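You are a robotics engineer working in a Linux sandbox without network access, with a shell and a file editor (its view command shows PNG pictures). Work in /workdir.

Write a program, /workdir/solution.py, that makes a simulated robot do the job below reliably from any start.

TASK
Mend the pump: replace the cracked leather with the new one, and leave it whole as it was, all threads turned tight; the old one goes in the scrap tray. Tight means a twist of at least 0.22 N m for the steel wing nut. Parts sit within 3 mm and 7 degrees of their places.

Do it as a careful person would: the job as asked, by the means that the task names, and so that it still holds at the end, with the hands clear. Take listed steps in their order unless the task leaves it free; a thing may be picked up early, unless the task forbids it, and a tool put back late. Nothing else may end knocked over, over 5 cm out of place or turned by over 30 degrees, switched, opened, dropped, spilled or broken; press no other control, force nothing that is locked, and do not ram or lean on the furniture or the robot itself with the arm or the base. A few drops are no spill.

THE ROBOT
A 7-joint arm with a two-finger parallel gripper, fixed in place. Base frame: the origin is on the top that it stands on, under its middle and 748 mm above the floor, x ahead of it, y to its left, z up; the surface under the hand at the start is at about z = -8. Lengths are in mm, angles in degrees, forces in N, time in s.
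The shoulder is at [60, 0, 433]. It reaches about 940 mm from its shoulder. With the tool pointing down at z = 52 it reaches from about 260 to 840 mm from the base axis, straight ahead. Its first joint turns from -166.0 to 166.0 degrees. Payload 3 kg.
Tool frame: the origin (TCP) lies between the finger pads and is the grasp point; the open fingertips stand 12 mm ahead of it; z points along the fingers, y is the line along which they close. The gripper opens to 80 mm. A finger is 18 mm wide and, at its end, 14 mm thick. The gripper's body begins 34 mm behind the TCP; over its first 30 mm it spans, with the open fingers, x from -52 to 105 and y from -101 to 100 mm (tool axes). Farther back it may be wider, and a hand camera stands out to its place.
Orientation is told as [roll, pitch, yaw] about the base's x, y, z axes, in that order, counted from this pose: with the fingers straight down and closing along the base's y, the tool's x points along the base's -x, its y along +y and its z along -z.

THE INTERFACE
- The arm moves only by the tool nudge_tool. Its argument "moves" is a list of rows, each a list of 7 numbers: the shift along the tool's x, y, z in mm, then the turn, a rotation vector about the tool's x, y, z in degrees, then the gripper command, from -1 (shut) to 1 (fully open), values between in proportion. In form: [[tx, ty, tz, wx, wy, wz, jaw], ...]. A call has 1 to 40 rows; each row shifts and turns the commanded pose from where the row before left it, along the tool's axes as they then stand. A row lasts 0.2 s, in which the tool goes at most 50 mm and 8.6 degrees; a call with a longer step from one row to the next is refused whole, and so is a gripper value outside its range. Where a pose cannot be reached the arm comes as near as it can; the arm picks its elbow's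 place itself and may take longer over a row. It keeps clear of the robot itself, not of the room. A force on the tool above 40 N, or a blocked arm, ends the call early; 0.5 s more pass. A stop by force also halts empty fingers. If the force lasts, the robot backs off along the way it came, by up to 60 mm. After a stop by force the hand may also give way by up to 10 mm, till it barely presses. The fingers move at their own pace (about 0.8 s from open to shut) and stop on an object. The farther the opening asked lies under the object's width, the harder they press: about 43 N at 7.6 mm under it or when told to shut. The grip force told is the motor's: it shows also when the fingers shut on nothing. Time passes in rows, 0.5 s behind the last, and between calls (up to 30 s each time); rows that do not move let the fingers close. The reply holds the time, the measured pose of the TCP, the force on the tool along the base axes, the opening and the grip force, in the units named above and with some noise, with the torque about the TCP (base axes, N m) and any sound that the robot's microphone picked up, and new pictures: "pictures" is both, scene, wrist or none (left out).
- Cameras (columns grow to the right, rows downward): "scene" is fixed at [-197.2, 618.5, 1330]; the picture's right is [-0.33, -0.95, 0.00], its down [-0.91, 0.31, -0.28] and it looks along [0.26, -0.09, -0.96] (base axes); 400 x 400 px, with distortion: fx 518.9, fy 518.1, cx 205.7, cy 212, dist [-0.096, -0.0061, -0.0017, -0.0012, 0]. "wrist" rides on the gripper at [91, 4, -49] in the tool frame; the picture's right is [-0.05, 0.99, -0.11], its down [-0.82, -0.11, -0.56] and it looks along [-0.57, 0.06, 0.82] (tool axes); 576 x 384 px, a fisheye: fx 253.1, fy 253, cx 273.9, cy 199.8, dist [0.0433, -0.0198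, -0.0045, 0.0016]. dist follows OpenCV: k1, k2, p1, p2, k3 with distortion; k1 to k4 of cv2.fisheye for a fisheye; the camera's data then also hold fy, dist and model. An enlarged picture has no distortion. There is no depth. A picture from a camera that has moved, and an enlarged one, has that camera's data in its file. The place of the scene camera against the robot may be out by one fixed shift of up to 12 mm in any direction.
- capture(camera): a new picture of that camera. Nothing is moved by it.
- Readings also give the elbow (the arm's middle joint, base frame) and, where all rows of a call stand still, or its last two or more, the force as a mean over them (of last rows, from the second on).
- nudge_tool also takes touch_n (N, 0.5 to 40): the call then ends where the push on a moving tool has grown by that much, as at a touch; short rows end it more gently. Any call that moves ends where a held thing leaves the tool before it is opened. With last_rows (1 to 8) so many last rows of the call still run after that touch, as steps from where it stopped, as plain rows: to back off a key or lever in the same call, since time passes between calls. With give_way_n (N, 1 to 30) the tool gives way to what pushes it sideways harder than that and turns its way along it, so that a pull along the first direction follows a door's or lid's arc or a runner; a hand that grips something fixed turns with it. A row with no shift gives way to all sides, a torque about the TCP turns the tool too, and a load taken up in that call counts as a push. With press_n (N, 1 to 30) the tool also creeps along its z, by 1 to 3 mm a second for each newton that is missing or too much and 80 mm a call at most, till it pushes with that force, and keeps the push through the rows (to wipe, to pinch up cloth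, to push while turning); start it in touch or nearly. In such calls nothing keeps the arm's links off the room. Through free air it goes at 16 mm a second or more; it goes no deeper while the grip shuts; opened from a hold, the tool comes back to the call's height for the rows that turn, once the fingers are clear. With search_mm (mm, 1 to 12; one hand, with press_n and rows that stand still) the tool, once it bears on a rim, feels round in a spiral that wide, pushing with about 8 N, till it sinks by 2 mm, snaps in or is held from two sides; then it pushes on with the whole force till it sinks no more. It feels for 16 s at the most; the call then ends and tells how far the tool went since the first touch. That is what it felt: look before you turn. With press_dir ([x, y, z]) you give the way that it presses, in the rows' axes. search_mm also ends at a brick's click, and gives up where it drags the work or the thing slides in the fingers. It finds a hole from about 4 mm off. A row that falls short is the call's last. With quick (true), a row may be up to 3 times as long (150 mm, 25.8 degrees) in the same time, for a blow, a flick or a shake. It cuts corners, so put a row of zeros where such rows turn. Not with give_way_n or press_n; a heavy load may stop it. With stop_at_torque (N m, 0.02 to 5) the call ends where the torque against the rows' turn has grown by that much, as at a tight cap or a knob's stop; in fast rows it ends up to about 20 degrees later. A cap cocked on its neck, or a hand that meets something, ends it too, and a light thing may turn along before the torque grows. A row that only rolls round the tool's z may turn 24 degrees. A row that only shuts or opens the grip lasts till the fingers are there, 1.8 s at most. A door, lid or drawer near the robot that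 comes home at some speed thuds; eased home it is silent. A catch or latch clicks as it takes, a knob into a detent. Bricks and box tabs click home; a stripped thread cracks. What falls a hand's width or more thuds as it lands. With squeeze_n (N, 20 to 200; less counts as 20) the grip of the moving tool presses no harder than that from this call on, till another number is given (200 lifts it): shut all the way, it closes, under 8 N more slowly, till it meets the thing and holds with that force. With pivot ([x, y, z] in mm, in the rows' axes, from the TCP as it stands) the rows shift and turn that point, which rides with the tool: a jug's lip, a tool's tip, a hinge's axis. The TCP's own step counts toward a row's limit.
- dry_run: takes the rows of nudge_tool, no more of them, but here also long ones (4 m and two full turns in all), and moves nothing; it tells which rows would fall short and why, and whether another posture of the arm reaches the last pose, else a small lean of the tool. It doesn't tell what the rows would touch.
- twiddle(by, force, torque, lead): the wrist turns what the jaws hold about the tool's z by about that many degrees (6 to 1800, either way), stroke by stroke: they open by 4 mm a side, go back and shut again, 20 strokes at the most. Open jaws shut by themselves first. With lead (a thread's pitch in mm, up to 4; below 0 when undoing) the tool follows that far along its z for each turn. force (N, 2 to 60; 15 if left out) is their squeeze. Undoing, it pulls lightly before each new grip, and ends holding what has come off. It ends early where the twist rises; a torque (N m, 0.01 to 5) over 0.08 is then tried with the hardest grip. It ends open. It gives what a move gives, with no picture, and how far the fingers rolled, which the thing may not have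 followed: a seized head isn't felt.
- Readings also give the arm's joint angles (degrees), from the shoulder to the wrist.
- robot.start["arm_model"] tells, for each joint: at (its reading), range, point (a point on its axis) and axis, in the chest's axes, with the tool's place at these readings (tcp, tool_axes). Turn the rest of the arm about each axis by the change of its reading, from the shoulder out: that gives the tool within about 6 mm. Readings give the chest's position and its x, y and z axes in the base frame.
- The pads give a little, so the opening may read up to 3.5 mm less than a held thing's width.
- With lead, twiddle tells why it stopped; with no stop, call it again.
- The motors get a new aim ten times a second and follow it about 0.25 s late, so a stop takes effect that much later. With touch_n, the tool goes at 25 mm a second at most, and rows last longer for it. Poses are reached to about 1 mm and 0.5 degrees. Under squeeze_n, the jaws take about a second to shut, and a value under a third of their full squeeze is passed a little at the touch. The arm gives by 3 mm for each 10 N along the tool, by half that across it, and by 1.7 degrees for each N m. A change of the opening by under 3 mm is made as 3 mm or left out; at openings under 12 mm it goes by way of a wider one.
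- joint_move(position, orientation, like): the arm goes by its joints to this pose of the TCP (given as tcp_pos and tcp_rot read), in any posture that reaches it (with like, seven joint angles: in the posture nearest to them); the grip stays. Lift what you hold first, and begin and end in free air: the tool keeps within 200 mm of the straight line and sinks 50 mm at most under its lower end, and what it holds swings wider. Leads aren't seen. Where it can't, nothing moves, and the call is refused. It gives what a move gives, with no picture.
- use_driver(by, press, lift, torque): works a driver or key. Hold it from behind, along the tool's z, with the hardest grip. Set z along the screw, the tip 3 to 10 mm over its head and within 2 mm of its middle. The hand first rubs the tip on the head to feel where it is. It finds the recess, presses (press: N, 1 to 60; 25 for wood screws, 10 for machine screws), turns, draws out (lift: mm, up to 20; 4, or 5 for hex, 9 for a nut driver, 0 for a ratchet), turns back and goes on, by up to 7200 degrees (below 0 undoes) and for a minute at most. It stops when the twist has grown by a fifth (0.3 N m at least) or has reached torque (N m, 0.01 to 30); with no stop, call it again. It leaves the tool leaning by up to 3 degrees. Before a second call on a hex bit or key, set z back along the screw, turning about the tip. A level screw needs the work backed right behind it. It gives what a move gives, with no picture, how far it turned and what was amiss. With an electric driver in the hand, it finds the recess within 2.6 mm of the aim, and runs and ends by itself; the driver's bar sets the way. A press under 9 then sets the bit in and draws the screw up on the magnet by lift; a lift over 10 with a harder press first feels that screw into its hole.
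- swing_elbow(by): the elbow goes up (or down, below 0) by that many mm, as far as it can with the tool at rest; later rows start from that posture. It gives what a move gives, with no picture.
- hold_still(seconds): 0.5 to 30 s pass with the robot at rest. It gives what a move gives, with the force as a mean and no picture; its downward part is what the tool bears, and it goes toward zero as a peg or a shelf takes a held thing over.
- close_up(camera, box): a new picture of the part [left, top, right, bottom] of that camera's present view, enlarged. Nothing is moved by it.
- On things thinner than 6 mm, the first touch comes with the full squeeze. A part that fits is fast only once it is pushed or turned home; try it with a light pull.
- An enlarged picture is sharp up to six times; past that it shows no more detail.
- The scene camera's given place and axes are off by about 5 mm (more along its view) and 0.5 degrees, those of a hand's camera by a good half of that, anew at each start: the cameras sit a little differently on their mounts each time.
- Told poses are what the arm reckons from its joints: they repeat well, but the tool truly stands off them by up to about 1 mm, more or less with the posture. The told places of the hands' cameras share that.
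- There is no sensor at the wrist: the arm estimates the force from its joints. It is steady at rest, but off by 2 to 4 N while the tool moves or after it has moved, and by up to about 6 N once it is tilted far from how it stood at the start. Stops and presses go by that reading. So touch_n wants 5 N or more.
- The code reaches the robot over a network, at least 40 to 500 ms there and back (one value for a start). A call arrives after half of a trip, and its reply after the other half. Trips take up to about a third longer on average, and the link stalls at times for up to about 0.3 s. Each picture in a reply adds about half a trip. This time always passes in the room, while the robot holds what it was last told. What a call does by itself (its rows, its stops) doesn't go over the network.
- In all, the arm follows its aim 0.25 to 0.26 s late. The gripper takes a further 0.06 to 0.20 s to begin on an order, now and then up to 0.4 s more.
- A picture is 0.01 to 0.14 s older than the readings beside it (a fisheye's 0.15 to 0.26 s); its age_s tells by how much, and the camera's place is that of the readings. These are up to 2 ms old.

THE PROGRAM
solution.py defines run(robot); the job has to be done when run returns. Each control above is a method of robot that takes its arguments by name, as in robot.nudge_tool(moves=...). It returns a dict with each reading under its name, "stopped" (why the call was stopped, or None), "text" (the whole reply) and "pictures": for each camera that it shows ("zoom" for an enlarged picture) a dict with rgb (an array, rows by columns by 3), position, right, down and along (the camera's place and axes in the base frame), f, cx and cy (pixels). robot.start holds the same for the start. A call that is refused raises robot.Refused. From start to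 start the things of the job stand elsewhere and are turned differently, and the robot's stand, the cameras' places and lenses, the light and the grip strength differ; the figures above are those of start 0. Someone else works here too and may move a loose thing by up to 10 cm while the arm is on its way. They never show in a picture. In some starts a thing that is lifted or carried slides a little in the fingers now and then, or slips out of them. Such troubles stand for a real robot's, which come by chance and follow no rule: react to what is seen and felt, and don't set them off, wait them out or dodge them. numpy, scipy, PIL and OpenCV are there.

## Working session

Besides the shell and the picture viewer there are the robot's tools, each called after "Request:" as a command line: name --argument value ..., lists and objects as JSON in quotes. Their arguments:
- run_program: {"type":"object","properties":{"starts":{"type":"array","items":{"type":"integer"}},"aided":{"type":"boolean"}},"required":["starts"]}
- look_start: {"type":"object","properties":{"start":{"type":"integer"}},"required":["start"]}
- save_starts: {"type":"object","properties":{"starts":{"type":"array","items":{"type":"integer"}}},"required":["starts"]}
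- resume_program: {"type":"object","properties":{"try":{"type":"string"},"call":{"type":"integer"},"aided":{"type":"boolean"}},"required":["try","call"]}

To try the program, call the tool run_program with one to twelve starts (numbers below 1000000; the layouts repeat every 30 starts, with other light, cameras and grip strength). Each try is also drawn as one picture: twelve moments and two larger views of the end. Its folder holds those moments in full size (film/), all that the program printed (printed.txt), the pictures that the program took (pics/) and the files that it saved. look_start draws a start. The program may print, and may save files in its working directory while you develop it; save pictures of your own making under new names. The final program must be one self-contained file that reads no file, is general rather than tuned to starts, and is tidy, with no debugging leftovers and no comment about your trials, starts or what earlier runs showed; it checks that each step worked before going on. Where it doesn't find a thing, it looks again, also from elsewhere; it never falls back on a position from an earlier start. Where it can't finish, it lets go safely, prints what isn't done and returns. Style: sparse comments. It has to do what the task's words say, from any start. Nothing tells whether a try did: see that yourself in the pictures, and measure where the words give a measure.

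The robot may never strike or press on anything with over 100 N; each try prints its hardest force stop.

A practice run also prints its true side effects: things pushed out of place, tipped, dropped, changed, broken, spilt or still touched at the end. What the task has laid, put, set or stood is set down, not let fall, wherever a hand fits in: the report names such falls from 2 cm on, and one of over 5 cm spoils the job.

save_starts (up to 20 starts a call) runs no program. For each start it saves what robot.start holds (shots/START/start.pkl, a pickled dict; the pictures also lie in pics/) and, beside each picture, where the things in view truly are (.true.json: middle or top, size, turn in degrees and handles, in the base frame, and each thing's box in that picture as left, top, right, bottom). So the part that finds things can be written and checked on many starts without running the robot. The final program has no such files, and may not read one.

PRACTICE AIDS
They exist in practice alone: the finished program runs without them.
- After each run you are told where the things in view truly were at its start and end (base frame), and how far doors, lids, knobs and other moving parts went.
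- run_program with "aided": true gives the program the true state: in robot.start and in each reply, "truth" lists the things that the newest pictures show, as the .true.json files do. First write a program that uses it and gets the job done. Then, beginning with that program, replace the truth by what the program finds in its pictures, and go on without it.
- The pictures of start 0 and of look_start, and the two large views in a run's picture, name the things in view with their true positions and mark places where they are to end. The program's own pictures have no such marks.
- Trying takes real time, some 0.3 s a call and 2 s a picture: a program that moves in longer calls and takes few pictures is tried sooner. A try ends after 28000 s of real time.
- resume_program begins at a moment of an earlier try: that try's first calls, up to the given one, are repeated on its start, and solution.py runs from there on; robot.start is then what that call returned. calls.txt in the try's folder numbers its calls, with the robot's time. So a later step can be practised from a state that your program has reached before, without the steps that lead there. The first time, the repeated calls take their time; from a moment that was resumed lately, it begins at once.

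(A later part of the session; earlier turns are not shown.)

```bash
cd /workdir && cat src/75_bench.py src/80_worker.py
```

```text
# ---------------------------------------------------------------- what stands where

class Thing:
    """pinch: the height at which the pads take it; width: how wide it is there; period: 0 if it is round."""

    def __init__(self, name, shape, pinch=0.0, width=0.0, period=360):
        self.name, self.shape, self.pinch, self.width, self.period = name, shape, pinch, width, period
        self.carrier = self.offset = None

    @property
    def pose(self):
        return self.carrier.pose @ self.offset if self.carrier else self.offset

    @property
    def middle(self):
        return self.pose(self.shape.middle)

    def set(self, pose, carrier=None):
        self.carrier, self.offset = carrier, carrier.pose.inverse() @ pose if carrier else pose


class Bench:
    def __init__(self):
        self.foot = Thing("pump's foot", FOOT)
        self.barrel = Thing("barrel", BARREL, 66, 50, 0)
        self.head = Thing("pump's head", HEAD, 63, 28)
        self.nuts = [Thing(f"{which} wing nut", NUT, 8, 18, 180) for which in ("first", "second")]
        self.old = Thing("cracked leather", LEATHER, 17, 18, 0)
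        self.new = Thing("new leather", LEATHER, 17, 18, 0)
        self.tray = Thing("scrap tray", TRAY, period=180)
        self.leaflet = Thing("leaflet", LEAFLET)
        self.things = [self.foot, self.barrel, self.head, *self.nuts, self.old, self.new, self.tray, self.leaflet]
        self.seats = {self.old: Pose([0, 0, LEATHER_SEAT]), self.new: Pose([0, 0, LEATHER_SEAT]),
                      self.barrel: Pose([0, 0, BARREL_SEAT]), self.head: Pose([0, 0, HEAD_SEAT]),
                      self.nuts[0]: Pose([STUD_X, 0, NUT_SEAT]), self.nuts[1]: Pose([-STUD_X, 0, NUT_SEAT])}
        self.table = None

    @property
    def level(self):
        return self.foot.pose.p[2] if self.foot.pose else 0.0

    def seat(self, thing):
        return self.foot.pose @ self.seats[thing]

    def around(self, *left_out):
        return [(thing.shape, thing.pose) for thing in self.things if thing.pose and thing not in left_out]

    def clearance(self, shape, pose, others, enough):
        """How far a shape keeps from the table and the others, up to enough."""
        probes = pose(shape.probes)
        least = min(enough, probes[:, 2].min() - self.level)
        for other, place in others:
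            if norm(pose(shape.middle) - place(other.middle)) < pose.s * shape.radius + place.s * other.radius + least:
                least = shape.distance(pose, place(other.probes), other.distance(place, probes, least))
        return least

    def free_spots(self, room, near):
        """Places of bare table that keep that much room from all things, the nearest first."""
        spots = self.table.points[::3, ::3][self.table.room[::3, ::3] >= min(room, 60)]
        for shape, pose in self.around(self.leaflet):
            spots = spots[np.linalg.norm((spots - pose(shape.middle))[:, :2], axis=1) > room + 0.85 * shape.radius]
        return spots[np.argsort(np.linalg.norm(spots - near, axis=1))]


# ---------------------------------------------------------------- looking, taking and putting

class Lost(Trouble):
    """A thing is not where it was thought to be."""


class Worker:
    MARGIN, CEILING, LEAST_SUPPORT = 15.0, 420.0, 0.3

    def __init__(self, robot):
        self.arm = Arm(robot)
        self.eyes = Eyes(robot, self.arm)
        self.bench = Bench()
        self.wrist = wrist_shape(self.eyes.bracket)
        self.load = None

    def clear_height(self, tool, others):
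        """The least height from this pose up at which the hand and its load are well clear of the others."""
        bodies = [(finger_shape(round(self.arm.opening)), ORIGIN), (self.wrist, ORIGIN)]
        if self.load:
            bodies.insert(0, (self.load.shape, self.load.offset))
        while tool.p[2] < self.CEILING and any(
                self.bench.clearance(shape, tool @ offset, others, self.MARGIN) < self.MARGIN for shape, offset in bodies):
            tool = tool.moved(10 * UP)
        return tool.p[2]

    def route(self, goal):
        way, others = self.arm.sweep(goal), self.bench.around(self.load)
        z = np.array([self.clear_height(pose, others) for pose in way])
        z = np.maximum(z, maximum_filter1d(z * (z > [pose.p[2] for pose in way]), 3))
        z = np.minimum(np.maximum.accumulate(z), np.maximum.accumulate(z[::-1])[::-1])
        return [*[Pose(at_height(pose.p, height), pose.R) for pose, height in zip(way, z)], goal]

    def can_go(self, goal, *onward):
        return self.arm.reaches([*self.route(goal), *onward])

    def go(self, goal):
        if not self.arm.move(*self.route(goal), step=50):
            self.feel_load()
            raise Trouble("the hand met something on its way")
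        if norm(self.arm.pose.p - goal.p) > 6:
            raise Trouble("the arm does not reach")

    def rise(self):
        """Goes up into free air and straightens the arm."""
        out = (self.arm.aim.p - self.arm.shoulder) * [1, 1, 0]
        place = self.arm.shoulder + unit(out) * np.clip(norm(out), 380, 640)
        self.go(Pose(at_height(place, self.bench.level + 310), hand_axes(hand_yaw(self.arm.aim))))
        self.arm.raise_elbow()

    def visit(self, point, distance, turned=0.0):
        """Brings the camera before a point, the hand turned from now by about that much either way."""
        goals = []
        for (lean, slant), change in itertools.product(((0, 18), (5, 35), (25, 35)), range(-150, 181, 30)):
            goal = self.eyes.vantage(point, hand_yaw(self.arm.aim) + change, distance, slant, lean)
            if abs(self.arm.wrist_twist(goal)) < 150 and self.arm.radius(goal.p) > 265:
                goals.append((abs(abs(change) - turned) + lean + slant, goal))
        for _, goal in sorted(goals, key=lambda pair: pair[0]):
            goal.p[2] = self.clear_height(goal, self.bench.around(self.load))
            if self.can_go(goal):
                return self.go(goal)
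        raise Trouble("the arm finds no place to look from")

    def look(self, thing, reach=8.0):
        return self.eyes.wrist(thing.pose(thing.shape.probes), reach + 4)

    def spot(self, thing, views, reach=8.0, turns=(0,), rise=0.0):
        """Places a standing thing anew near where it is thought to be; False if it is not there."""
        slack = max(0.9, reach / 20, thing.shape.radius / 90)
        poses = [thing.pose.moved(spin=UP * angle) for angle in (turns if thing.period else (0,))]
        spread = [reach / 3, reach / 3, rise / 2, 0, 0, 5 if thing.period else 0, 0]
        guess = locate(views, thing.shape, poses, grid_of(reach, 1.1 * slack, rise), slack, spread,
                       [(STAND, ORIGIN), *self.bench.around(thing)])
        if guess.support > self.LEAST_SUPPORT:
            thing.set(guess.pose, thing.carrier)
        return guess.support > self.LEAST_SUPPORT

    def confirm(self, thing, **options):
        if not self.spot(thing, [self.look(thing)], **options):
            raise Lost(thing)

    def grasps(self, thing, target, lean, higher):
        """Tool poses that take the thing and that leave room to put it at the target, the roomiest first."""
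        others = self.bench.around(thing)
        fingers, rated = finger_shape(round(self.open_width(thing))), []
        for angle in range(0, 360, 180 if thing.shape is NUT else 6):
            R = hand_axes(thing.pose.yaw + angle, lean)
            tool = Pose(thing.pose([0, 0, thing.pinch + higher - lean / 25]) - 6 * R[:, 2], R)
            ends = [tool, target @ thing.pose.inverse() @ tool] if target else [tool]
            twist = max(abs(self.arm.wrist_twist(end)) for end in ends)
            body = [self.bench.clearance(self.wrist, end, others, 25) for end in ends]
            tips = min(self.bench.clearance(fingers, end, others, 8) for end in ends)
            stand = self.bench.clearance(self.wrist, tool, [(STAND, ORIGIN)], 30)
            if twist < 155 and min(body) > 2 and tips > 0 and stand > -6:
                change = abs(self.arm.wrist_twist(tool) - self.arm.wrist_twist(self.arm.aim))
                rated.append((min(*body, 14) + sum(body) / 20 + tips + stand / 2 - (twist + change) / 150, tool))
        return [tool for _, tool in sorted(rated, key=lambda pair: -pair[0])]

    @staticmethod
    def open_width(thing):
        return thing.width * thing.pose.s + 11

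    def hover(self, tool):
        """The pose from which the hand goes straight to this one."""
        back = tool @ Pose([0, 0, -45])
        return Pose(at_height(back.p, self.clear_height(back, self.bench.around(self.load))), back.R)

    def plan_grasp(self, thing, target=None):
        """The tool's pose against the thing; the hand may lean if the thing is only to be moved aside."""
        for lean, higher in [(0, 0)] if target else [(0, 0), (0, 2.5), (0, 5), (12, 0), (22, 0), (30, 0)]:
            for tool in self.grasps(thing, target, lean, higher)[:4]:
                if self.can_go(self.hover(tool), tool):
                    return thing.pose.inverse() @ tool
        return None

    def take(self, thing, grasp=None):
        grasp = grasp or self.plan_grasp(thing)
        if not grasp:
            raise Trouble(f"the hand cannot get at the {thing.name}")
        self.arm.set_jaws(self.open_width(thing))
        self.go(self.hover(thing.pose @ grasp))
        self.confirm(thing, turns=(-6, 0, 6))
        tool = thing.pose @ grasp
        self.arm.move(tool.moved(tool.R[:, 2] * ((self.arm.aim.p - tool.p) @ tool.R[:, 2])))
        if not self.arm.move(tool, touch_n=8) and norm(self.arm.pose.p - tool.p) > 2.5:
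            self.arm.move(self.hover(tool))
            raise Lost(thing)
        self.arm.set_jaws(0, squeeze_n=60)
        self.load = thing
        thing.set(thing.pose, self.arm)
        self.feel_load()

    def let_go(self, height=None, carrier=None):
        """Opens and draws back; the load is taken to stand upright at that height, if one is given."""
        thing, pose, self.load = self.load, self.load.pose, None
        thing.set(pose if height is None else Pose(at_height(pose.p, height), rz(pose.yaw), pose.s), carrier)
        self.arm.set_jaws(self.open_width(thing))
        self.arm.move(self.hover(self.arm.aim), step=15)

    def feel_load(self):
        thing = self.load
        if thing and not -6 < self.arm.opening - thing.width * thing.pose.s < 4:
            self.let_go()
            raise Lost(thing)

    def see_load(self):
        """Measures how the load sits in the fingers: straight in the pads' grooves, unless it shows otherwise."""
        self.feel_load()
        thing, view = self.load, self.look(self.load, 14)
        held, spin = thing.offset, 5 if thing.period else 0

        def best(offsets, sideways, spread):
            shifts = np.array(list(itertools.product(sideways, (0,), range(-3, 10)))) @ view.tool.R.T
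            return locate([view], thing.shape, [view.tool @ offset for offset in offsets], shifts, 0.9, spread,
                          self.bench.around(thing), view.tool)

        straight = Pose(held.p * UP, rz(held.yaw) @ turn([180, 0, 0]), held.s)
        guess = best([straight], (0,), [0.02, 0.1, 2, 0, 0, spin, 0])
        askew = best([Pose([0, 0, 0], turn([0, tip, 0])) @ held for tip in range(-18, 19, 6)], range(-5, 6),
                     [1.5, 0.5, 1.5, 0.5, 4, spin, 0])
        guess = askew if askew.support > guess.support + 0.1 else guess
        if guess.support > self.LEAST_SUPPORT:
            thing.offset = view.tool.inverse() @ guess.pose
        return view

    def tool_for(self, target):
        return target @ self.load.offset.inverse()

    def lower(self, target, slow=8.0):
        """Lowers the load until it bears; gives how far over the target that is."""
        tool = self.tool_for(target)
        if self.arm.aim.p[2] < tool.p[2] + slow + 2 or self.arm.move(tool.moved(slow * UP), touch_n=8):
            self.arm.move(tool.moved(-4 * UP), step=1.2, touch_n=6)
        self.feel_load()
        return self.arm.pose.p[2] - tool.p[2]

    def lift(self, height, pull):
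        """Draws the load straight up; False if something holds it."""
        free = self.arm.move(self.arm.aim.moved(height * UP), step=pull / 6, touch_n=pull)
        self.feel_load()
        return free

    def set_down(self, target):
        self.go(self.tool_for(target).moved(30 * UP))
        self.see_load()
        self.arm.move(self.tool_for(target).moved(20 * UP))
        if abs(self.lower(target)) > 3 + target.tilt / 2:
            raise Trouble(f"the {self.load.name} does not come to rest")
        self.let_go(target.p[2])

    def park(self, room):
        """Sets the load down on bare table, a little tipped if a leaning hand would touch the table first."""
        pose, others = self.load.pose, [(STAND, ORIGIN), *self.bench.around(self.load)]
        for spot, tip in itertools.product(self.bench.free_spots(room, self.bench.foot.pose([0, -150, 0])), (0, 4, 8)):
            R = rz(self.arm.bearing(spot) - self.arm.bearing(pose.p) + pose.yaw)
            target = Pose(spot, R @ turn(tip * self.load.offset.R[1]), pose.s)
            tool = self.tool_for(target)
            if (370 < self.arm.radius(spot) < 680 and self.bench.clearance(self.wrist, tool, others, 12) > 5
                    and self.can_go(tool)):
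                return self.set_down(target)
        raise Trouble(f"there is no room for the {self.load.name}")

    def insert(self, depth, rest):
        """Puts the load into its seat in the pump, which it enters by that depth."""
        thing, bench = self.load, self.bench
        self.go(self.hover(self.tool_for(bench.seat(thing).moved(max(0, depth - 25) * UP))))
        self.confirm(bench.foot, turns=(-2, 0, 2))
        for aside in [(0, 0, 0), (0, 0, 0), *[rz(angle) @ [1.0, 0, 0] for angle in range(0, 360, 72)]]:
            mouth = bench.seat(thing).moved((depth + 5) * UP)
            self.arm.move(Pose(at_height(self.tool_for(mouth).p, self.arm.aim.p[2]), self.tool_for(mouth).R))
            self.arm.move(self.tool_for(mouth), touch_n=8)
            self.spot(bench.foot, [self.see_load()], reach=2)
            target = bench.seat(thing).moved(aside)
            self.arm.settle(self.tool_for(target.moved((depth + 3) * UP)))
            if self.lower(target.moved(rest * UP), depth + 3) < 1.5:
                return self.let_go(target.p[2] + rest, bench.foot)
            self.arm.move(Pose(at_height(self.arm.aim.p, self.tool_for(mouth).p[2]), self.arm.aim.R), step=5)
        raise Trouble(f"the {thing.name} does not go into its place")
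```

```bash
cd /workdir && cat src/90_job.py src/60_arm.py
```

```text
# ---------------------------------------------------------------- the job

class Repair(Worker):
    PITCH, THREAD, BACKLASH = 1.28, 6.4, 36.0

    def find_pump(self):
        """Finds the pump in the scene, then measures it from four sides; gives the wide pictures taken there."""
        arm, eyes, bench = self.arm, self.eyes, self.bench
        scene = eyes.scene()
        points = table_grid(28.0)
        tones, seen = scene.plan(points, [(STAND, ORIGIN)])
        places = [p for p in blobs(points, tones[..., 2] - tones[..., 0], seen, 150) if 330 < norm(p) < 680][:6]
        poses = [Pose(at_height(p, -5), rz(yaw), s) for p in places for yaw in range(0, 180, 6) for s in (0.96, 1.04)]
        score, pose = search([scene], PUMP, poses, grid_of(68, 4), 3.5)[0]
        arm.set_jaws(40)
        arm.move(Pose(at_height(arm.aim.p, max(arm.aim.p[2], 340)), arm.aim.R))
        middle, wide, close = pose([0, 0, 90]), [], []
        for side in (-90, 0, 90, 180):
            self.go(eyes.vantage(middle, arm.bearing(middle) + side, 300))
            wide.append(eyes.wrist())
            close.append(eyes.wrist(pose(PUMP.probes), 25))
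        fingers = eyes.find_mount()
        for view in close:
            view.camera = view.told @ eyes.mount
        spread = [5, 5, 5, 0.05, 0.05, 2, 0.03]
        poses = [Pose(pose.p, rz(pose.yaw + yaw), s) for yaw in range(-4, 5, 2) for s in np.linspace(0.93, 1.07, 6)]
        pump = locate(close, PUMP, poses, grid_of(27, 2.5, 6, 3), 2, spread, tries=3)
        if pump.support < self.LEAST_SUPPORT:
            raise Trouble("the pump is not to be found")
        for side in (-90, 90):
            self.go(Pose(pump.pose([0, 0, KNOB_TOP]) + 32 * UP, hand_axes(arm.bearing(middle) + 45 - side)))
            close.append(eyes.wrist(pump.pose(PUMP.probes)))
        mount = Guess(None, eyes.mount, wide + close + fingers.views, [2, 2, 2, 0.3, 0.3, 0.3, 0])
        fit([pump, fingers], [2, 2, 1.5, 1, 1], mount=mount)
        sides = [pump.pose, pump.pose.moved(spin=180 * UP)]
        pump = Guess(PUMP, search(close, PIPES, sides, grid_of(0, 1), 0.8, [(PUMP, pump.pose)])[0][1], close, spread)
        fit([pump, fingers], [1, 0.7, 0.5, 0.4], mount=mount)
        eyes.mount = mount.pose
        bench.foot.set(pump.pose)
        for thing in (bench.old, bench.barrel, bench.head, *bench.nuts):
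            thing.set(bench.seat(thing), bench.foot)
        return wide

    def survey(self):
        bench = self.bench
        views = self.find_pump()
        pump, others = bench.foot.pose, [(STAND, ORIGIN), (PUMP, bench.foot.pose)]
        bench.table = TableMap(views, pump.p)
        poses = [Pose(pump.p + pump.R @ [x, y, 0], rz(pump.yaw + yaw))
                 for x in (-180, -60, 60, 180) for y in (200, 310) for yaw in range(-44, 45, 4)]
        bench.leaflet.set(locate(views, LEAFLET, poses, grid_of(84, 7), 6, [10, 10, 0, 0, 0, 4, 0], others).pose)
        places = [p for p in bench.table.things(125) if 150 < norm(p - pump.p) < 520][:5]
        poses = [Pose(p + 9 * UP, pump.R, pump.s) for p in places]
        bench.new.set(locate(views, LEATHER, poses, grid_of(50, 2), 2, [3, 3, 1, 0, 0, 0, 0], others).pose)
        places += [pump.p + pump.R @ [-220, y, 0] for y in (-100, 0, 100)]
        poses = [Pose(p, rz(yaw)) for p in places if norm(p - bench.new.pose.p) > 110 for yaw in range(0, 180, 8)]
        pose = search(views[::2], TRAY, poses, grid_of(60, 4), 3.5, others)[0][1]
        poses = [pose.moved(spin=UP * (side + yaw)) for side in (0, 90) for yaw in (-3, 0, 3)]
        bench.tray.shape = max((tray_shape(x, y) for x in (62, 65.5, 69) for y in (52.5, 55.5, 58.5)),
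                               key=lambda shape: search(views, shape, poses, grid_of(9, 1.5), 1.8, others)[0][0])
        bench.tray.set(locate(views, bench.tray.shape, poses, grid_of(9, 1.5), 1.8, [3, 3, 0, 0, 0, 3, 0.02], others).pose)

    def stroke(self, nut, most, spin, torque):
        """Turns a nut as far as the wrist goes, the open fingers against its wings; gives how far and if it is free."""
        arm, pose, way = self.arm, nut.pose, np.sign(most)
        last = arm.bearing(pose.p) - arm.mid_twist + way * 120
        room = 90 + (way * (last - pose.yaw) - 90) % 180
        low = max(self.bench.foot.pose([0, 0, KNOB_TOP])[2] - 31, pose([0, 0, 11.6])[2] + 13.5)
        start = Pose(at_height(pose.p, low), hand_axes(last - way * room))
        over = Pose(pose([0, 0, 22]) + 15 * UP, start.R)
        if norm(arm.aim.p - over.p) > 5:
            self.go(Pose(over.p, hand_axes(hand_yaw(arm.aim))))
        arm.roll(arm.wrist_twist(arm.aim) - arm.wrist_twist(over))
        if not arm.move(start, touch_n=8):
            arm.move(over)
            raise Lost(nut)
        free = (arm.roll(way * min(room, abs(most) + self.BACKLASH), spin, stop_at_torque=torque)
                or arm.roll(way * 20, 2, stop_at_torque=torque))
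        turned = way * max(0, abs(arm.wrist_twist(start) - arm.wrist_twist(arm.pose)) - self.BACKLASH)
        nut.offset = nut.offset.moved(UP * self.PITCH * turned / 360, UP * turned)
        eased = hand_axes(hand_yaw(arm.pose) - way * 16)
        arm.move(Pose(start.p, eased), Pose(over.p, eased))
        return turned, free

    def turn_nut(self, nut, angle, spin=22.0, torque=0.45):
        """Turns a nut counter-clockwise by that angle, stroke by stroke; False if it stops short."""
        way, free = np.sign(angle), True
        while free and way * angle > 6:
            turned, free = self.stroke(nut, angle, spin, torque)
            angle -= turned
        return free

    def see_nut(self, nut):
        """Looks at a nut on its stud from two sides; gives by how many degrees it is undone."""
        arm, foot, reckoned = self.arm, self.bench.foot, nut.offset.p[2]
        arm.set_jaws(20 * nut.pose.s, squeeze_n=20)
        self.go(Pose(self.bench.seat(nut).p + 70 * UP, hand_axes(hand_yaw(arm.aim))))
        self.confirm(foot, turns=range(-6, 7, 2))
        views = [self.look(nut)]
        arm.roll(np.copysign(150, arm.wrist_twist(arm.aim)))
        if not self.spot(nut, [*views, self.look(nut)], 3, range(-90, 90, 8), rise=4):
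            raise Lost(nut)
        if abs(nut.offset.p[2] - reckoned) < 0.6:
            nut.offset.p[2] = reckoned
        return 360 * (nut.offset.p[2] - NUT_SEAT) / self.PITCH

    def undo(self, nut):
        least = -180
        for _ in range(8):
            left = 360 * self.THREAD / self.PITCH - self.see_nut(nut)
            if left > 600:
                if self.turn_nut(nut, 30, 5, 1.4):
                    self.turn_nut(nut, left - 400)
                continue
            left = max(left, least)
            self.turn_nut(nut, left + wrap(20 - nut.offset.yaw - left, 180), 7)
            self.take(nut)
            height = nut.pose.p[2]
            if self.lift(4, 6) and self.lift(8, 8):
                return self.park(35)
            self.let_go(height, self.bench.foot)
            least = 180
        raise Trouble(f"the {nut.name} does not come off")

    def tighten(self, nut):
        stopped = False
        for _ in range(9):
            left = self.see_nut(nut)
            if stopped and left < 270:
                return
            if left > 500:
                stopped = not self.turn_nut(nut, -min(900, left - 300))
            else:
                stopped = not self.turn_nut(nut, -720, 5)
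        raise Trouble(f"the {nut.name} does not get tight")

    def remove(self, thing):
        self.rise()
        self.take(thing)
        self.lift(26 if thing is self.bench.head else 14, 15)

    def inspect(self, thing):
        """Looks at a loose part; False if it cannot be told which way round it is."""
        self.visit(thing.middle, 250)
        view = self.look(thing, 15)
        if not self.spot(thing, [view], 12, (-6, 0, 6)):
            raise Lost(thing)
        pose = turn_by_cut([view], thing.pose) if thing is self.bench.new else thing.pose
        thing.set(pose or thing.pose)
        return pose is not None

    def fit_part(self, thing, depth, rest=0.0):
        for _ in range(3):
            self.rise()
            grasp = self.inspect(thing) and self.plan_grasp(thing, self.bench.seat(thing).moved(rest * UP))
            self.take(thing, grasp)
            if grasp:
                return self.insert(depth * thing.pose.s, rest * thing.pose.s)
            self.arm.move(self.arm.aim @ Pose([0, 0, -40]), step=10)
            self.park(110)
        raise Trouble(f"the hand finds no grip on the {thing.name}")

    def mend(self):
        bench = self.bench
        self.survey()
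        for nut in bench.nuts:
            self.rise()
            self.undo(nut)
        self.remove(bench.head)
        self.park(85)
        self.remove(bench.barrel)
        self.park(60)
        self.remove(bench.old)
        self.go(Pose(bench.tray.pose.p + 130 * UP, self.arm.aim.R))
        self.confirm(bench.tray)
        self.set_down(Pose(bench.tray.pose([0, 0, 4]), rz(bench.old.pose.yaw), bench.old.pose.s))
        self.fit_part(bench.new, SOCKET_TOP - LEATHER_SEAT)
        self.fit_part(bench.barrel, SOCKET_TOP - BARREL_SEAT)
        self.fit_part(bench.head, STUD_TOP - HEAD_SEAT - 14)
        for nut in bench.nuts:
            self.fit_part(nut, STUD_TOP - NUT_SEAT, self.THREAD)
            self.tighten(nut)
        self.rise()


def run(robot):
    Repair(robot).mend()
# ---------------------------------------------------------------- the arm

class Trouble(Exception):
    """A step did not work."""


def hand_axes(yaw, lean=0.0):
    """Fingers down, the camera looking toward yaw; a lean takes the camera's side down."""
    return rz(yaw) @ turn([0, -lean, 0]) @ np.diag([-1.0, 1.0, -1.0])


def hand_yaw(pose):
    return heading(pose.R[:, 1]) - 90


def between(a, b, share):
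    return Pose(a.p + share * (b.p - a.p), a.R @ turn(share * turn_of(a.R.T @ b.R)))


class Arm:
    def __init__(self, robot):
        self.robot = robot
        self.reading = robot.start
        self.model = {key: np.array(value, float) for key, value in robot.start["arm_model"].items()}
        self.chest = np.array(robot.start["chest position"], float)
        self.shoulder = self.chest + self.model["point"][0]
        self.mid_twist = self.model["range"][6].mean()
        self.aim = self.pose
        self.jaw = 1.0

    @property
    def pose(self):
        turned = Rotation.from_euler("xyz", self.reading["tcp_rot"], degrees=True).as_matrix()
        return Pose(self.reading["tcp_pos"], turned @ hand_axes(0))

    @property
    def opening(self):
        return self.reading["opening"]

    def bearing(self, point):
        return heading(point - self.shoulder)

    def radius(self, point):
        return norm((point - self.shoulder)[:2])

    def wrist_twist(self, pose):
        """How far the last joint is from the middle of its range, with the elbow up."""
        return wrap(self.bearing(pose.p) - hand_yaw(pose) - self.mid_twist)

    def forward(self, angles):
        """The joints' places and the tool's pose at these angles."""
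        link, joints = Pose(self.chest), []
        for point, axis, change in zip(self.model["point"], self.model["axis"], angles - self.model["at"]):
            joints.append(link(point))
            R = turn(axis * change)
            link = link @ Pose(point - R @ point, R)
        return joints, link @ Pose(self.model["tcp"], self.model["tool_axes"].T)

    def elbow_swing(self, joints):
        return (joints[3] - self.shoulder) @ unit(np.cross(UP, joints[5] - self.shoulder))

    def raise_elbow(self):
        """With the tool in free air, brings the elbow back into the arm's upright plane."""
        if abs(self.elbow_swing(self.forward(np.array(self.reading["joint angles"]))[0])) < 30:
            return
        goal = self.aim

        def misfit(angles):
            joints, tool = self.forward(angles)
            return np.r_[tool.p - goal.p, 4 * turn_of(tool.R @ goal.R.T),
                         0.2 * self.elbow_swing(joints), 0.05 * angles[2]]

        low, high = self.model["range"].T
        guess = [self.bearing(goal.p), 10, 0, 130, 0, 40, self.wrist_twist(goal) + self.mid_twist]
        angles = least_squares(misfit, np.clip(guess, low + 5, high - 5), bounds=(low + 4, high - 4), max_nfev=40).x
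        try:
            self.reading = self.robot.joint_move(position=goal.p.tolist(), orientation=self.reading["tcp_rot"],
                                                 like=angles.tolist())
        except self.robot.Refused:
            return
        self.aim = self.pose

    def sweep(self, goal):
        """Poses from here to the goal: round the robot's column, and turning the way that the wrist can."""
        def polar(pose):
            return np.array([self.bearing(pose.p), self.radius(pose.p), pose.p[2], self.wrist_twist(pose)])

        start, end = np.r_[polar(self.aim), 0], np.r_[polar(goal), 1]
        stops = [start, end]
        if abs(end[0] - start[0]) > 8 or abs(end[3] - start[3]) > 25:
            stops[1:1] = [np.r_[stop[0], max(stop[1], 340), stop[2:]] for stop in stops]
        leans = [Pose(pose.p, rz(-hand_yaw(pose)) @ pose.R) for pose in (self.aim, goal)]
        tipping = norm(turn_of(leans[0].R.T @ leans[1].R))
        poses = [self.aim]
        for a, b in zip(stops, stops[1:]):
            swing, out, rise, twist, share = b - a
            length = norm([np.radians(swing) * max(a[1], b[1]), out, rise])
            count = int(np.ceil(max(length / 35, np.hypot(swing - twist, share * tipping) / 8.3)))
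            for bearing, radius, z, twist, share in np.linspace(a, b, count + 1)[1:]:
                R = rz(bearing - twist - self.mid_twist) @ between(*leans, share).R
                poses.append(Pose(at_height(self.shoulder + rz(bearing) @ [radius, 0, 0], z), R))
        return poses

    def rows_through(self, poses, step, spin):
        rows, here = [], self.aim
        for goal in poses:
            start = here
            count = int(np.ceil(max(1, norm(goal.p - start.p) / step, norm(turn_of(start.R.T @ goal.R)) / spin)))
            for i in range(count):
                there = between(start, goal, (i + 1) / count)
                row = np.r_[here.R.T @ (there.p - here.p), turn_of(here.R.T @ there.R), self.jaw]
                rows.append(row.round(5).tolist())
                here = there
        return rows

    def reaches(self, poses):
        try:
            rows = self.rows_through(poses[::-1][::1 + len(poses) // 36][::-1], 1000, 90)
            return "would fall short" not in self.robot.dry_run(moves=rows)["text"]
        except self.robot.Refused:
            return False

    def run_rows(self, rows, **options):
        """Runs rows and keeps track of the commanded pose; False if something stopped them."""
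        start = self.aim
        self.reading = self.robot.nudge_tool(moves=rows, **options)
        for row in rows:
            self.aim = self.aim @ Pose(row[:3], turn(row[3:6]))
        here = self.pose
        if self.reading["stopped"] and "row's line" in self.reading["text"] and norm(self.aim.p - start.p) > 0.1:
            way = unit(self.aim.p - start.p)
            self.aim = Pose(start.p + way * ((here.p - start.p) @ way), self.aim.R)
        elif self.reading["stopped"] or "press_n" in options or "give_way_n" in options:
            self.aim = here
        far = norm(here.p - self.aim.p) > 1.6 or norm(turn_of(here.R @ self.aim.R.T)) > 0.9
        self.aim = between(self.aim, here, 1.0 if far else 0.3)
        return not self.reading["stopped"]

    def move(self, *poses, step=45.0, spin=8.4, **options):
        rows = self.rows_through(poses, step, spin)
        return all(self.run_rows(rows[i:i + 40], **options) for i in range(0, len(rows), 40))

    def roll(self, angle, spin=23.5, **options):
        """Turns the upright hand counter-clockwise, as seen from above."""
        count = int(abs(angle) / spin) + 1
        rows = [[0, 0, 0, 0, 0, -float(angle) / count, self.jaw]] * count
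        return all(self.run_rows(rows[i:i + 40], **options) for i in range(0, count, 40))

    def settle(self, goal):
        """Moves a short way and takes up what the joints' friction leaves over."""
        self.move(goal, step=10)
        for _ in range(2):
            if norm((self.pose.p - goal.p)[:2]) > 0.3:
                self.aim = Pose(self.pose.p, self.aim.R)
                self.move(goal, step=10)

    def set_jaws(self, width, **options):
        self.jaw = float(np.clip(width / 40 - 1, -1, 1))
        return self.run_rows([[0, 0, 0, 0, 0, 0, self.jaw]], **options)
```

```bash
cd /workdir && cat src/40_view.py src/50_fit.py src/70_eyes.py
```

```text
# ---------------------------------------------------------------- pictures

class View:
    """A picture with its camera; mount is how the true camera sits against the told one."""

    def __init__(self, picture, mount=None):
        self.data = picture
        self.rgb = np.asarray(picture["rgb"])
        self.size = np.array(self.rgb.shape[1::-1])
        self.focal = np.array([picture["f"], picture.get("fy", picture["f"])])
        self.centre = np.array([picture["cx"], picture["cy"]])
        axes = np.array([picture["right"], picture["down"], picture["along"]], float).T
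        self.told = Pose(picture["position"], Rotation.from_matrix(axes).as_matrix())
        self.camera = self.told @ mount if mount else self.told
        self.tool = None
        self.blockers = []
        self.tone = cv2.GaussianBlur(np.log(self.rgb.astype(np.float32) + 20), (0, 0), 1.0)
        self._edge_maps = {}

    def project(self, points, camera=None):
        camera = camera or self.camera
        q = (np.asarray(points) - camera.p) @ camera.R
        xy, z = q[..., :2], q[..., 2:]
        model, k = self.data.get("model"), self.data.get("dist")
        if model == "fisheye":
            r = np.linalg.norm(xy, axis=-1, keepdims=True) + 1e-9
            t = np.arctan2(r, z)
            flat = xy * t / r * np.polyval([k[3], k[2], k[1], k[0], 1], np.minimum(t * t, 2.5))
        else:
            flat = xy / np.maximum(z, 1e-3)
            if model == "radial":
                r2 = np.minimum(np.sum(flat ** 2, -1, keepdims=True), 1.5)
                skew = np.array([k[3], k[2]])
                flat = flat * (np.polyval([k[4], k[1], k[0], 1], r2) + 2 * (flat.clip(-2, 2) @ skew)[..., None]) + r2 * skew
        return flat * self.focal + self.centre

    def shows(self, pixels, margin=3):
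        inside = np.all((pixels >= margin) & (pixels <= self.size - 1 - margin), -1)
        if self.data.get("model") == "fisheye":
            inside &= np.linalg.norm(pixels - self.centre, axis=-1) < 1.11 * self.focal[0]
        return inside

    def pixels_per_mm(self, point):
        across = unit(np.cross(point - self.camera.p, self.camera.R[:, 1]))
        return norm(self.project(point + across) - self.project(point))

    def sample(self, pixels, image=None):
        pixels = np.asarray(pixels, np.float32)
        grid = pixels.reshape(len(pixels), -1, 2)
        values = cv2.remap(self.tone if image is None else image, grid, None, cv2.INTER_LINEAR,
                           borderMode=cv2.BORDER_REPLICATE)
        return values.reshape(*pixels.shape[:-1], -1)

    def outline(self, shape, pose, others=(), most=100000):
        """Visible edge points of a shape: their indices, pixels and normals in the picture."""
        index = shape.visible(pose, self.camera.p, [*others, *self.blockers], most)
        pixels = self.project(pose(shape.points[index]))
        run = self.project(pose(shape.points[index] + 0.2 * shape.ways[index])) - pixels
        return index, pixels, unit(run[:, ::-1] * [1, -1])

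    def nearest_edges(self, pixels, normals, reach):
        """Along each normal, the way to the likeliest edge and how distinct that is (0 to 1)."""
        steps = np.arange(-int(2 * reach) - 3, int(2 * reach) + 4)
        line = pixels[:, None] + steps[None, :, None] * normals[:, None]
        aside = (normals[:, ::-1] * [1, -1])[:, None]
        strips = [self.sample(line + k * aside) for k in (-2, 0, 2)]
        profile = sum(strips) / 3
        slope = np.linalg.norm(profile[:, 2:] - profile[:, :-2], axis=2) / 2
        skew = np.linalg.norm(strips[2] - strips[0], axis=2)[:, 2:-2] / 4
        left, mid, right = slope[:, :-2], slope[:, 1:-1], slope[:, 2:]
        peak = (mid > left) & (mid >= right) & (skew < 0.5 * mid)
        place = steps[2:-2] + (0.5 * (left - right) / np.minimum(left - 2 * mid + right, -1e-9)).clip(-0.5, 0.5)
        clear = peak * mid ** 2 / (mid ** 2 + (0.012 + 2.5 * np.percentile(slope, 30)) ** 2)
        best = np.argmax(clear ** 2 * np.exp(-0.5 * (place / reach) ** 2), 1)
        rows = np.arange(len(pixels))
        return place[rows, best], clear[rows, best]

    def edge_maps(self, slack):
        """For eight directions, how near each pixel lies to such an edge; slack is in pixels."""
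        level = int(np.clip(np.round(3 * np.log2(slack)), 0, 12))
        if level not in self._edge_maps:
            slack = 2 ** (level / 3)
            zoom = min(1.0, 2.2 / slack)
            tone = cv2.resize(self.tone, None, fx=zoom, fy=zoom, interpolation=cv2.INTER_AREA)
            gx, gy = (cv2.Sobel(tone, -1, *order, scale=1 / 8) for order in ((1, 0), (0, 1)))
            along, across = np.sum(gx * gx - gy * gy, 2), 2 * np.sum(gx * gy, 2)
            power, angle = np.hypot(along, across), np.arctan2(across, along) / 2
            grid = np.dstack(np.meshgrid(np.arange(tone.shape[1]), np.arange(tone.shape[0])))
            normal = np.dstack([np.cos(angle), np.sin(angle)])
            crest = np.all([power >= self.sample(grid + side * normal, power)[..., 0] for side in (-1, 1)], 0)
            clear = crest * power / (power + (0.015 + 2.5 * np.sqrt(np.percentile(power, 35))) ** 2)
            maps = []
            for way in np.arange(8) * np.pi / 8:
                edges = (clear * np.cos(angle - way) ** 16).astype(np.float32)
                near = np.minimum(cv2.GaussianBlur(edges, (0, 0), slack * zoom) * 2.5 * slack * zoom, 1)
                maps.append(np.pad(near - cv2.GaussianBlur(near, (0, 0), 4 * slack * zoom), 1))
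            self._edge_maps[level] = np.array(maps), zoom
        return self._edge_maps[level]

    def plan(self, points, others=()):
        """The tones seen at a grid of points, and which of them are in sight."""
        pixels = self.project(points)
        seen = self.shows(pixels) & (unit(points - self.camera.p) @ self.camera.R[:, 2] > 0.3)
        for shape, place in [*others, *self.blockers]:
            seen[seen] = ~shape.hides(place, points[seen], self.camera.p, -3)
        return self.sample(pixels), seen


# ---------------------------------------------------------------- finding shapes in pictures

def grid_of(reach, step, rise=0.0, rise_step=None):
    """Shifts that fill a disc, or a drum if they also rise."""
    def ticks(extent, gap):
        return gap * np.arange(-int(extent / gap), int(extent / gap) + 1)

    shifts = np.array(list(itertools.product(ticks(reach, step), ticks(reach, step), ticks(rise, rise_step or step))))
    return shifts[np.hypot(shifts[:, 0], shifts[:, 1]) <= reach + step / 2].astype(float)


def search(views, shape, poses, shifts, slack, others=()):
    """Each pose at the shift where its edges best meet the pictures', as (score, pose), the best first."""
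    found = []
    for pose in poses:
        scores, count = np.zeros(len(shifts)), 15
        for view in views:
            maps, zoom = view.edge_maps(slack * view.pixels_per_mm(pose(shape.middle)))
            index, _, normals = view.outline(shape, pose, others, most=220)
            ways = np.round(np.arctan2(normals[:, 1], normals[:, 0]) * 8 / np.pi).astype(int) % 8
            pixels = (view.project(pose(shape.points[index]) + shifts[:, None]) + 0.5) * zoom + 1
            columns, rows = pixels.clip(0, np.array(maps.shape[:0:-1]) - 1).astype(int).transpose(2, 0, 1)
            scores += maps[ways, rows, columns].sum(1)
            count += len(index)
        found.append((scores.max() / count, pose.moved(shifts[scores.argmax()])))
    return sorted(found, key=lambda hit: -hit[0])


class Guess:
    """A pose under refinement. spread: how far shift, turn and scale may be off, in the axes of frame."""

    def __init__(self, shape, pose, views, spread, frame=None):
        self.shape, self.first, self.views, self.spread = shape, pose, views, np.array(spread, float) + 1e-5
        self.frame = frame or Pose(pose.p)
        self.change = np.zeros(7)
        self.support = 0.0

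    @property
    def pose(self):
        change = Pose(self.change[:3], turn(self.change[3:6]), 1 + self.change[6])
        return self.frame @ change @ self.frame.inverse() @ self.first

    def match(self, view, reach, others):
        """Edge points, the gradient of their pixels across the edge, their misfit in mm and its weight."""
        pose = self.pose
        index, pixels, normals = view.outline(self.shape, pose, others, most=900)
        shown = view.shows(pixels, 5)
        if shown.sum() < 6:
            return None
        points, pixels, normals = pose(self.shape.points[index[shown]]), pixels[shown], normals[shown]
        gradient = np.stack([np.sum(normals * (view.project(points + step) - pixels), 1) * 10
                             for step in 0.1 * np.eye(3)], 1)
        scale = np.linalg.norm(gradient, axis=1) + 1e-9
        reach = np.clip(reach * np.median(scale), 1, 25)
        misfit, clear = view.nearest_edges(pixels, normals, reach)
        noise = np.hypot(0.7, 0.17 * scale)
        weight = clear / (1 + (misfit / (0.7 * reach)) ** 2) / (3 * noise)
        return points, gradient, misfit, weight, clear / (1 + (misfit / (1.8 * noise)) ** 4)


def motion_rows(points, gradient, frame):
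    lever = points - frame.p
    return np.hstack([gradient @ frame.R, np.radians(np.cross(lever, gradient)) @ frame.R,
                      np.sum(lever * gradient, 1, keepdims=True)])


def fit(guesses, reaches, others=(), mount=None):
    """Pulls the guesses' edges onto the pictures', and with them the guess of the camera's mount if given."""
    unknowns = [*guesses, mount] if mount else guesses
    stiffness = np.concatenate([guess.spread for guess in unknowns]) ** -2
    for reach in reaches:
        normal = np.diag(stiffness)
        pull = -stiffness * np.concatenate([guess.change for guess in unknowns])
        for i, guess in enumerate(guesses):
            around = [*others, *[(other.shape, other.pose) for other in guesses if other is not guess]]
            agreement = [np.zeros(8)]
            for view in guess.views:
                matched = guess.match(view, reach, around)
                if matched:
                    points, gradient, misfit, weight, agrees = matched
                    rows = np.zeros((len(points), len(pull)))
                    rows[:, 7 * i:7 * i + 7] = motion_rows(points, gradient, guess.frame)
                    if mount:
                        rows[:, -7:] = -motion_rows(points, gradient, view.camera)
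                    rows *= weight[:, None]
                    normal += rows.T @ rows
                    pull += rows.T @ (weight * misfit)
                    agreement.append(agrees)
            guess.support = float(np.concatenate(agreement).mean())
        for guess, step in zip(unknowns, np.linalg.solve(normal, pull).reshape(-1, 7)):
            guess.change += step
        for view in mount.views if mount else ():
            view.camera = view.told @ mount.pose


def locate(views, shape, poses, shifts, slack, spread, others=(), frame=None, tries=2):
    """Searches for a shape and refines the likeliest hits; gives the guess that the pictures support best."""
    guesses = [Guess(shape, pose, views, spread, frame)
               for _, pose in search(views, shape, poses, shifts, slack, others)[:tries]]
    for guess in guesses:
        fit([guess], np.maximum(slack * np.array([1.5, 1.5, 1, 1, 0.6, 0.4, 0.3]), 0.35), others)
    return max(guesses, key=lambda guess: guess.support)


def table_grid(z):
    x, y = np.meshgrid(np.arange(-450, 950, CELL), np.arange(-950, 950, CELL))
    return np.dstack([x, y, np.full_like(x, z)])


def blobs(points, values, seen, size):
    """The grid's points where the values stand out over a patch of that size, the plainest first."""
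    def mean(width):
        cover = cv2.GaussianBlur(seen.astype(np.float32), (0, 0), width / CELL)
        return cv2.GaussianBlur((values * seen).astype(np.float32), (0, 0), width / CELL) / (cover + 1e-3), cover

    (inner, cover), (outer, _) = mean(0.25 * size), mean(0.8 * size)
    contrast = (inner - outer) * cover
    peaks = (contrast == cv2.dilate(contrast, np.ones((9, 9)))) & (contrast > 0.01)
    peaks &= np.hypot(points[..., 0], points[..., 1]) < 900
    return points[peaks][np.argsort(-contrast[peaks])]


class TableMap:
    """How unlike bare table each cell looks, in the view that shows it most like it."""

    def __init__(self, views, centre):
        self.points = table_grid(centre[2])
        near = np.linalg.norm(self.points - centre, axis=2) < 330
        self.odd = np.full(near.shape, np.inf)
        for view in views:
            tones, seen = view.plan(self.points, [(STAND, ORIGIN)])
            if (seen & near).sum() > 1500:
                tones = np.log(np.exp(tones) - 15)
                some = tones[seen & near][::23]
                alike = self.difference(some[:, None] - some) < 0.1
                wood = np.median(some[alike[alike.sum(1).argmax()]], 0)
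                self.odd[seen] = np.minimum(self.odd, self.difference(tones - wood))[seen]
        self.seen = np.isfinite(self.odd)
        self.odd = np.minimum(self.odd, 0.4).astype(np.float32)
        bare = cv2.medianBlur(self.odd, 3) < 0.17
        self.room = CELL * cv2.distanceTransform(bare.astype(np.uint8), cv2.DIST_L2, 5)

    @staticmethod
    def difference(tones):
        light = tones.mean(-1, keepdims=True)
        return np.linalg.norm(tones - light, axis=-1) + 0.1 * np.abs(light[..., 0])

    def things(self, size):
        return blobs(self.points, self.odd, self.seen, size)


def turn_by_cut(views, pose):
    """The leather's pose turned so that the gap in its ring-shaped cut lies toward its y; None if that is hidden."""
    angles, radii = np.radians(np.arange(360)), np.arange(12.75, 19, 0.25)[:, None]
    ring = pose(np.dstack(np.broadcast_arrays(radii * np.cos(angles), radii * np.sin(angles), 4.0)))
    evidence = np.zeros(360)
    for view in views:
        tones, seen = view.plan(ring, [(WEIGHT, pose)])
        light, seen = tones.mean(2), seen[len(radii) // 2]
        line = (np.minimum(light[:-12], light[12:]) - light[6:-6]).max(0)
        if seen.sum() > 150 and np.median(line[seen]) > 0.05:
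            evidence += seen * (np.clip(line / np.median(line[seen]), 0, 0.7) - 0.35)
    gap = uniform_filter1d(evidence, 58, mode="wrap")
    return pose.moved(spin=pose.R[:, 2] * wrap(gap.argmin() - 90)) if gap.min() < -0.04 else None


# ---------------------------------------------------------------- the cameras

class Eyes:
    def __init__(self, robot, arm):
        self.robot, self.arm = robot, arm
        self.lens = View(robot.start["pictures"]["wrist"])
        self.bracket = arm.pose.inverse() @ self.lens.told
        self.mount = ORIGIN

    def scene(self):
        return View(self.robot.capture(camera="scene")["pictures"]["scene"])

    def box_round(self, points, margin):
        """The part of the wrist camera's view whose enlargement shows the points with that margin."""
        camera = self.arm.pose @ self.bracket @ self.mount
        points = camera.inverse()(points)
        flat = (points[:, :2] / points[:, 2:].clip(20)).clip(-0.9, 0.9)
        half = np.clip(np.ptp(flat, axis=0).max() / 2 + margin / max(points[:, 2].mean(), 20), 0.17, 0.9)
        middle = ((flat.min(0) + flat.max(0)) / 2).clip(half - 1, 1 - half)
        corners = self.lens.project(box_ring(*(middle[:, None] + [-half, half]), 1.0), ORIGIN)
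        return np.sort(corners, 0)[1:3].clip(0, self.lens.size).ravel().astype(int).tolist()

    def wrist(self, points=None, margin=0.0):
        """The wrist camera's whole picture, or an enlarged one of these points."""
        if points is None:
            picture = self.robot.capture(camera="wrist")["pictures"]["wrist"]
        else:
            picture = self.robot.close_up(camera="wrist", box=self.box_round(points, margin))["pictures"]["zoom"]
        view = View(picture, self.mount)
        view.tool = view.told @ self.bracket.inverse()
        view.blockers = [(HAND, view.tool), (finger_shape(self.arm.opening), view.tool)]
        return view

    def vantage(self, point, yaw, distance, slant=28.0, lean=0.0):
        """The tool's pose that has the point that far from the wrist camera, slant degrees off the fingers' way."""
        R = hand_axes(yaw, lean)
        return Pose(point - R @ (self.bracket.p + turn([0, -slant, 0]) @ UP * distance), R)

    def find_mount(self):
        """Places the wrist camera by the fingers that it sees; gives them for later fits of the mount."""
        view = self.wrist(self.arm.pose([[0, 0, -3]]), self.arm.opening / 2 + 30)
        shape, _ = view.blockers.pop()
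        seen = search([view], shape, [view.tool], grid_of(10, 0.8, 9), 0.7)[0][1]
        view.camera = view.camera.moved(view.tool.p - seen.p)
        mount = Guess(None, view.told.inverse() @ view.camera, [view], [2, 2, 2, 0.3, 0.3, 0.3, 0])
        fingers = Guess(shape, view.tool, [view], [0.1, 0.05, 0.1, 0.1, 0.1, 0.1, 0.002], view.tool)
        fit([fingers], [1, 1, 0.7, 0.5, 0.4], mount=mount)
        self.mount = mount.pose
        return fingers
```

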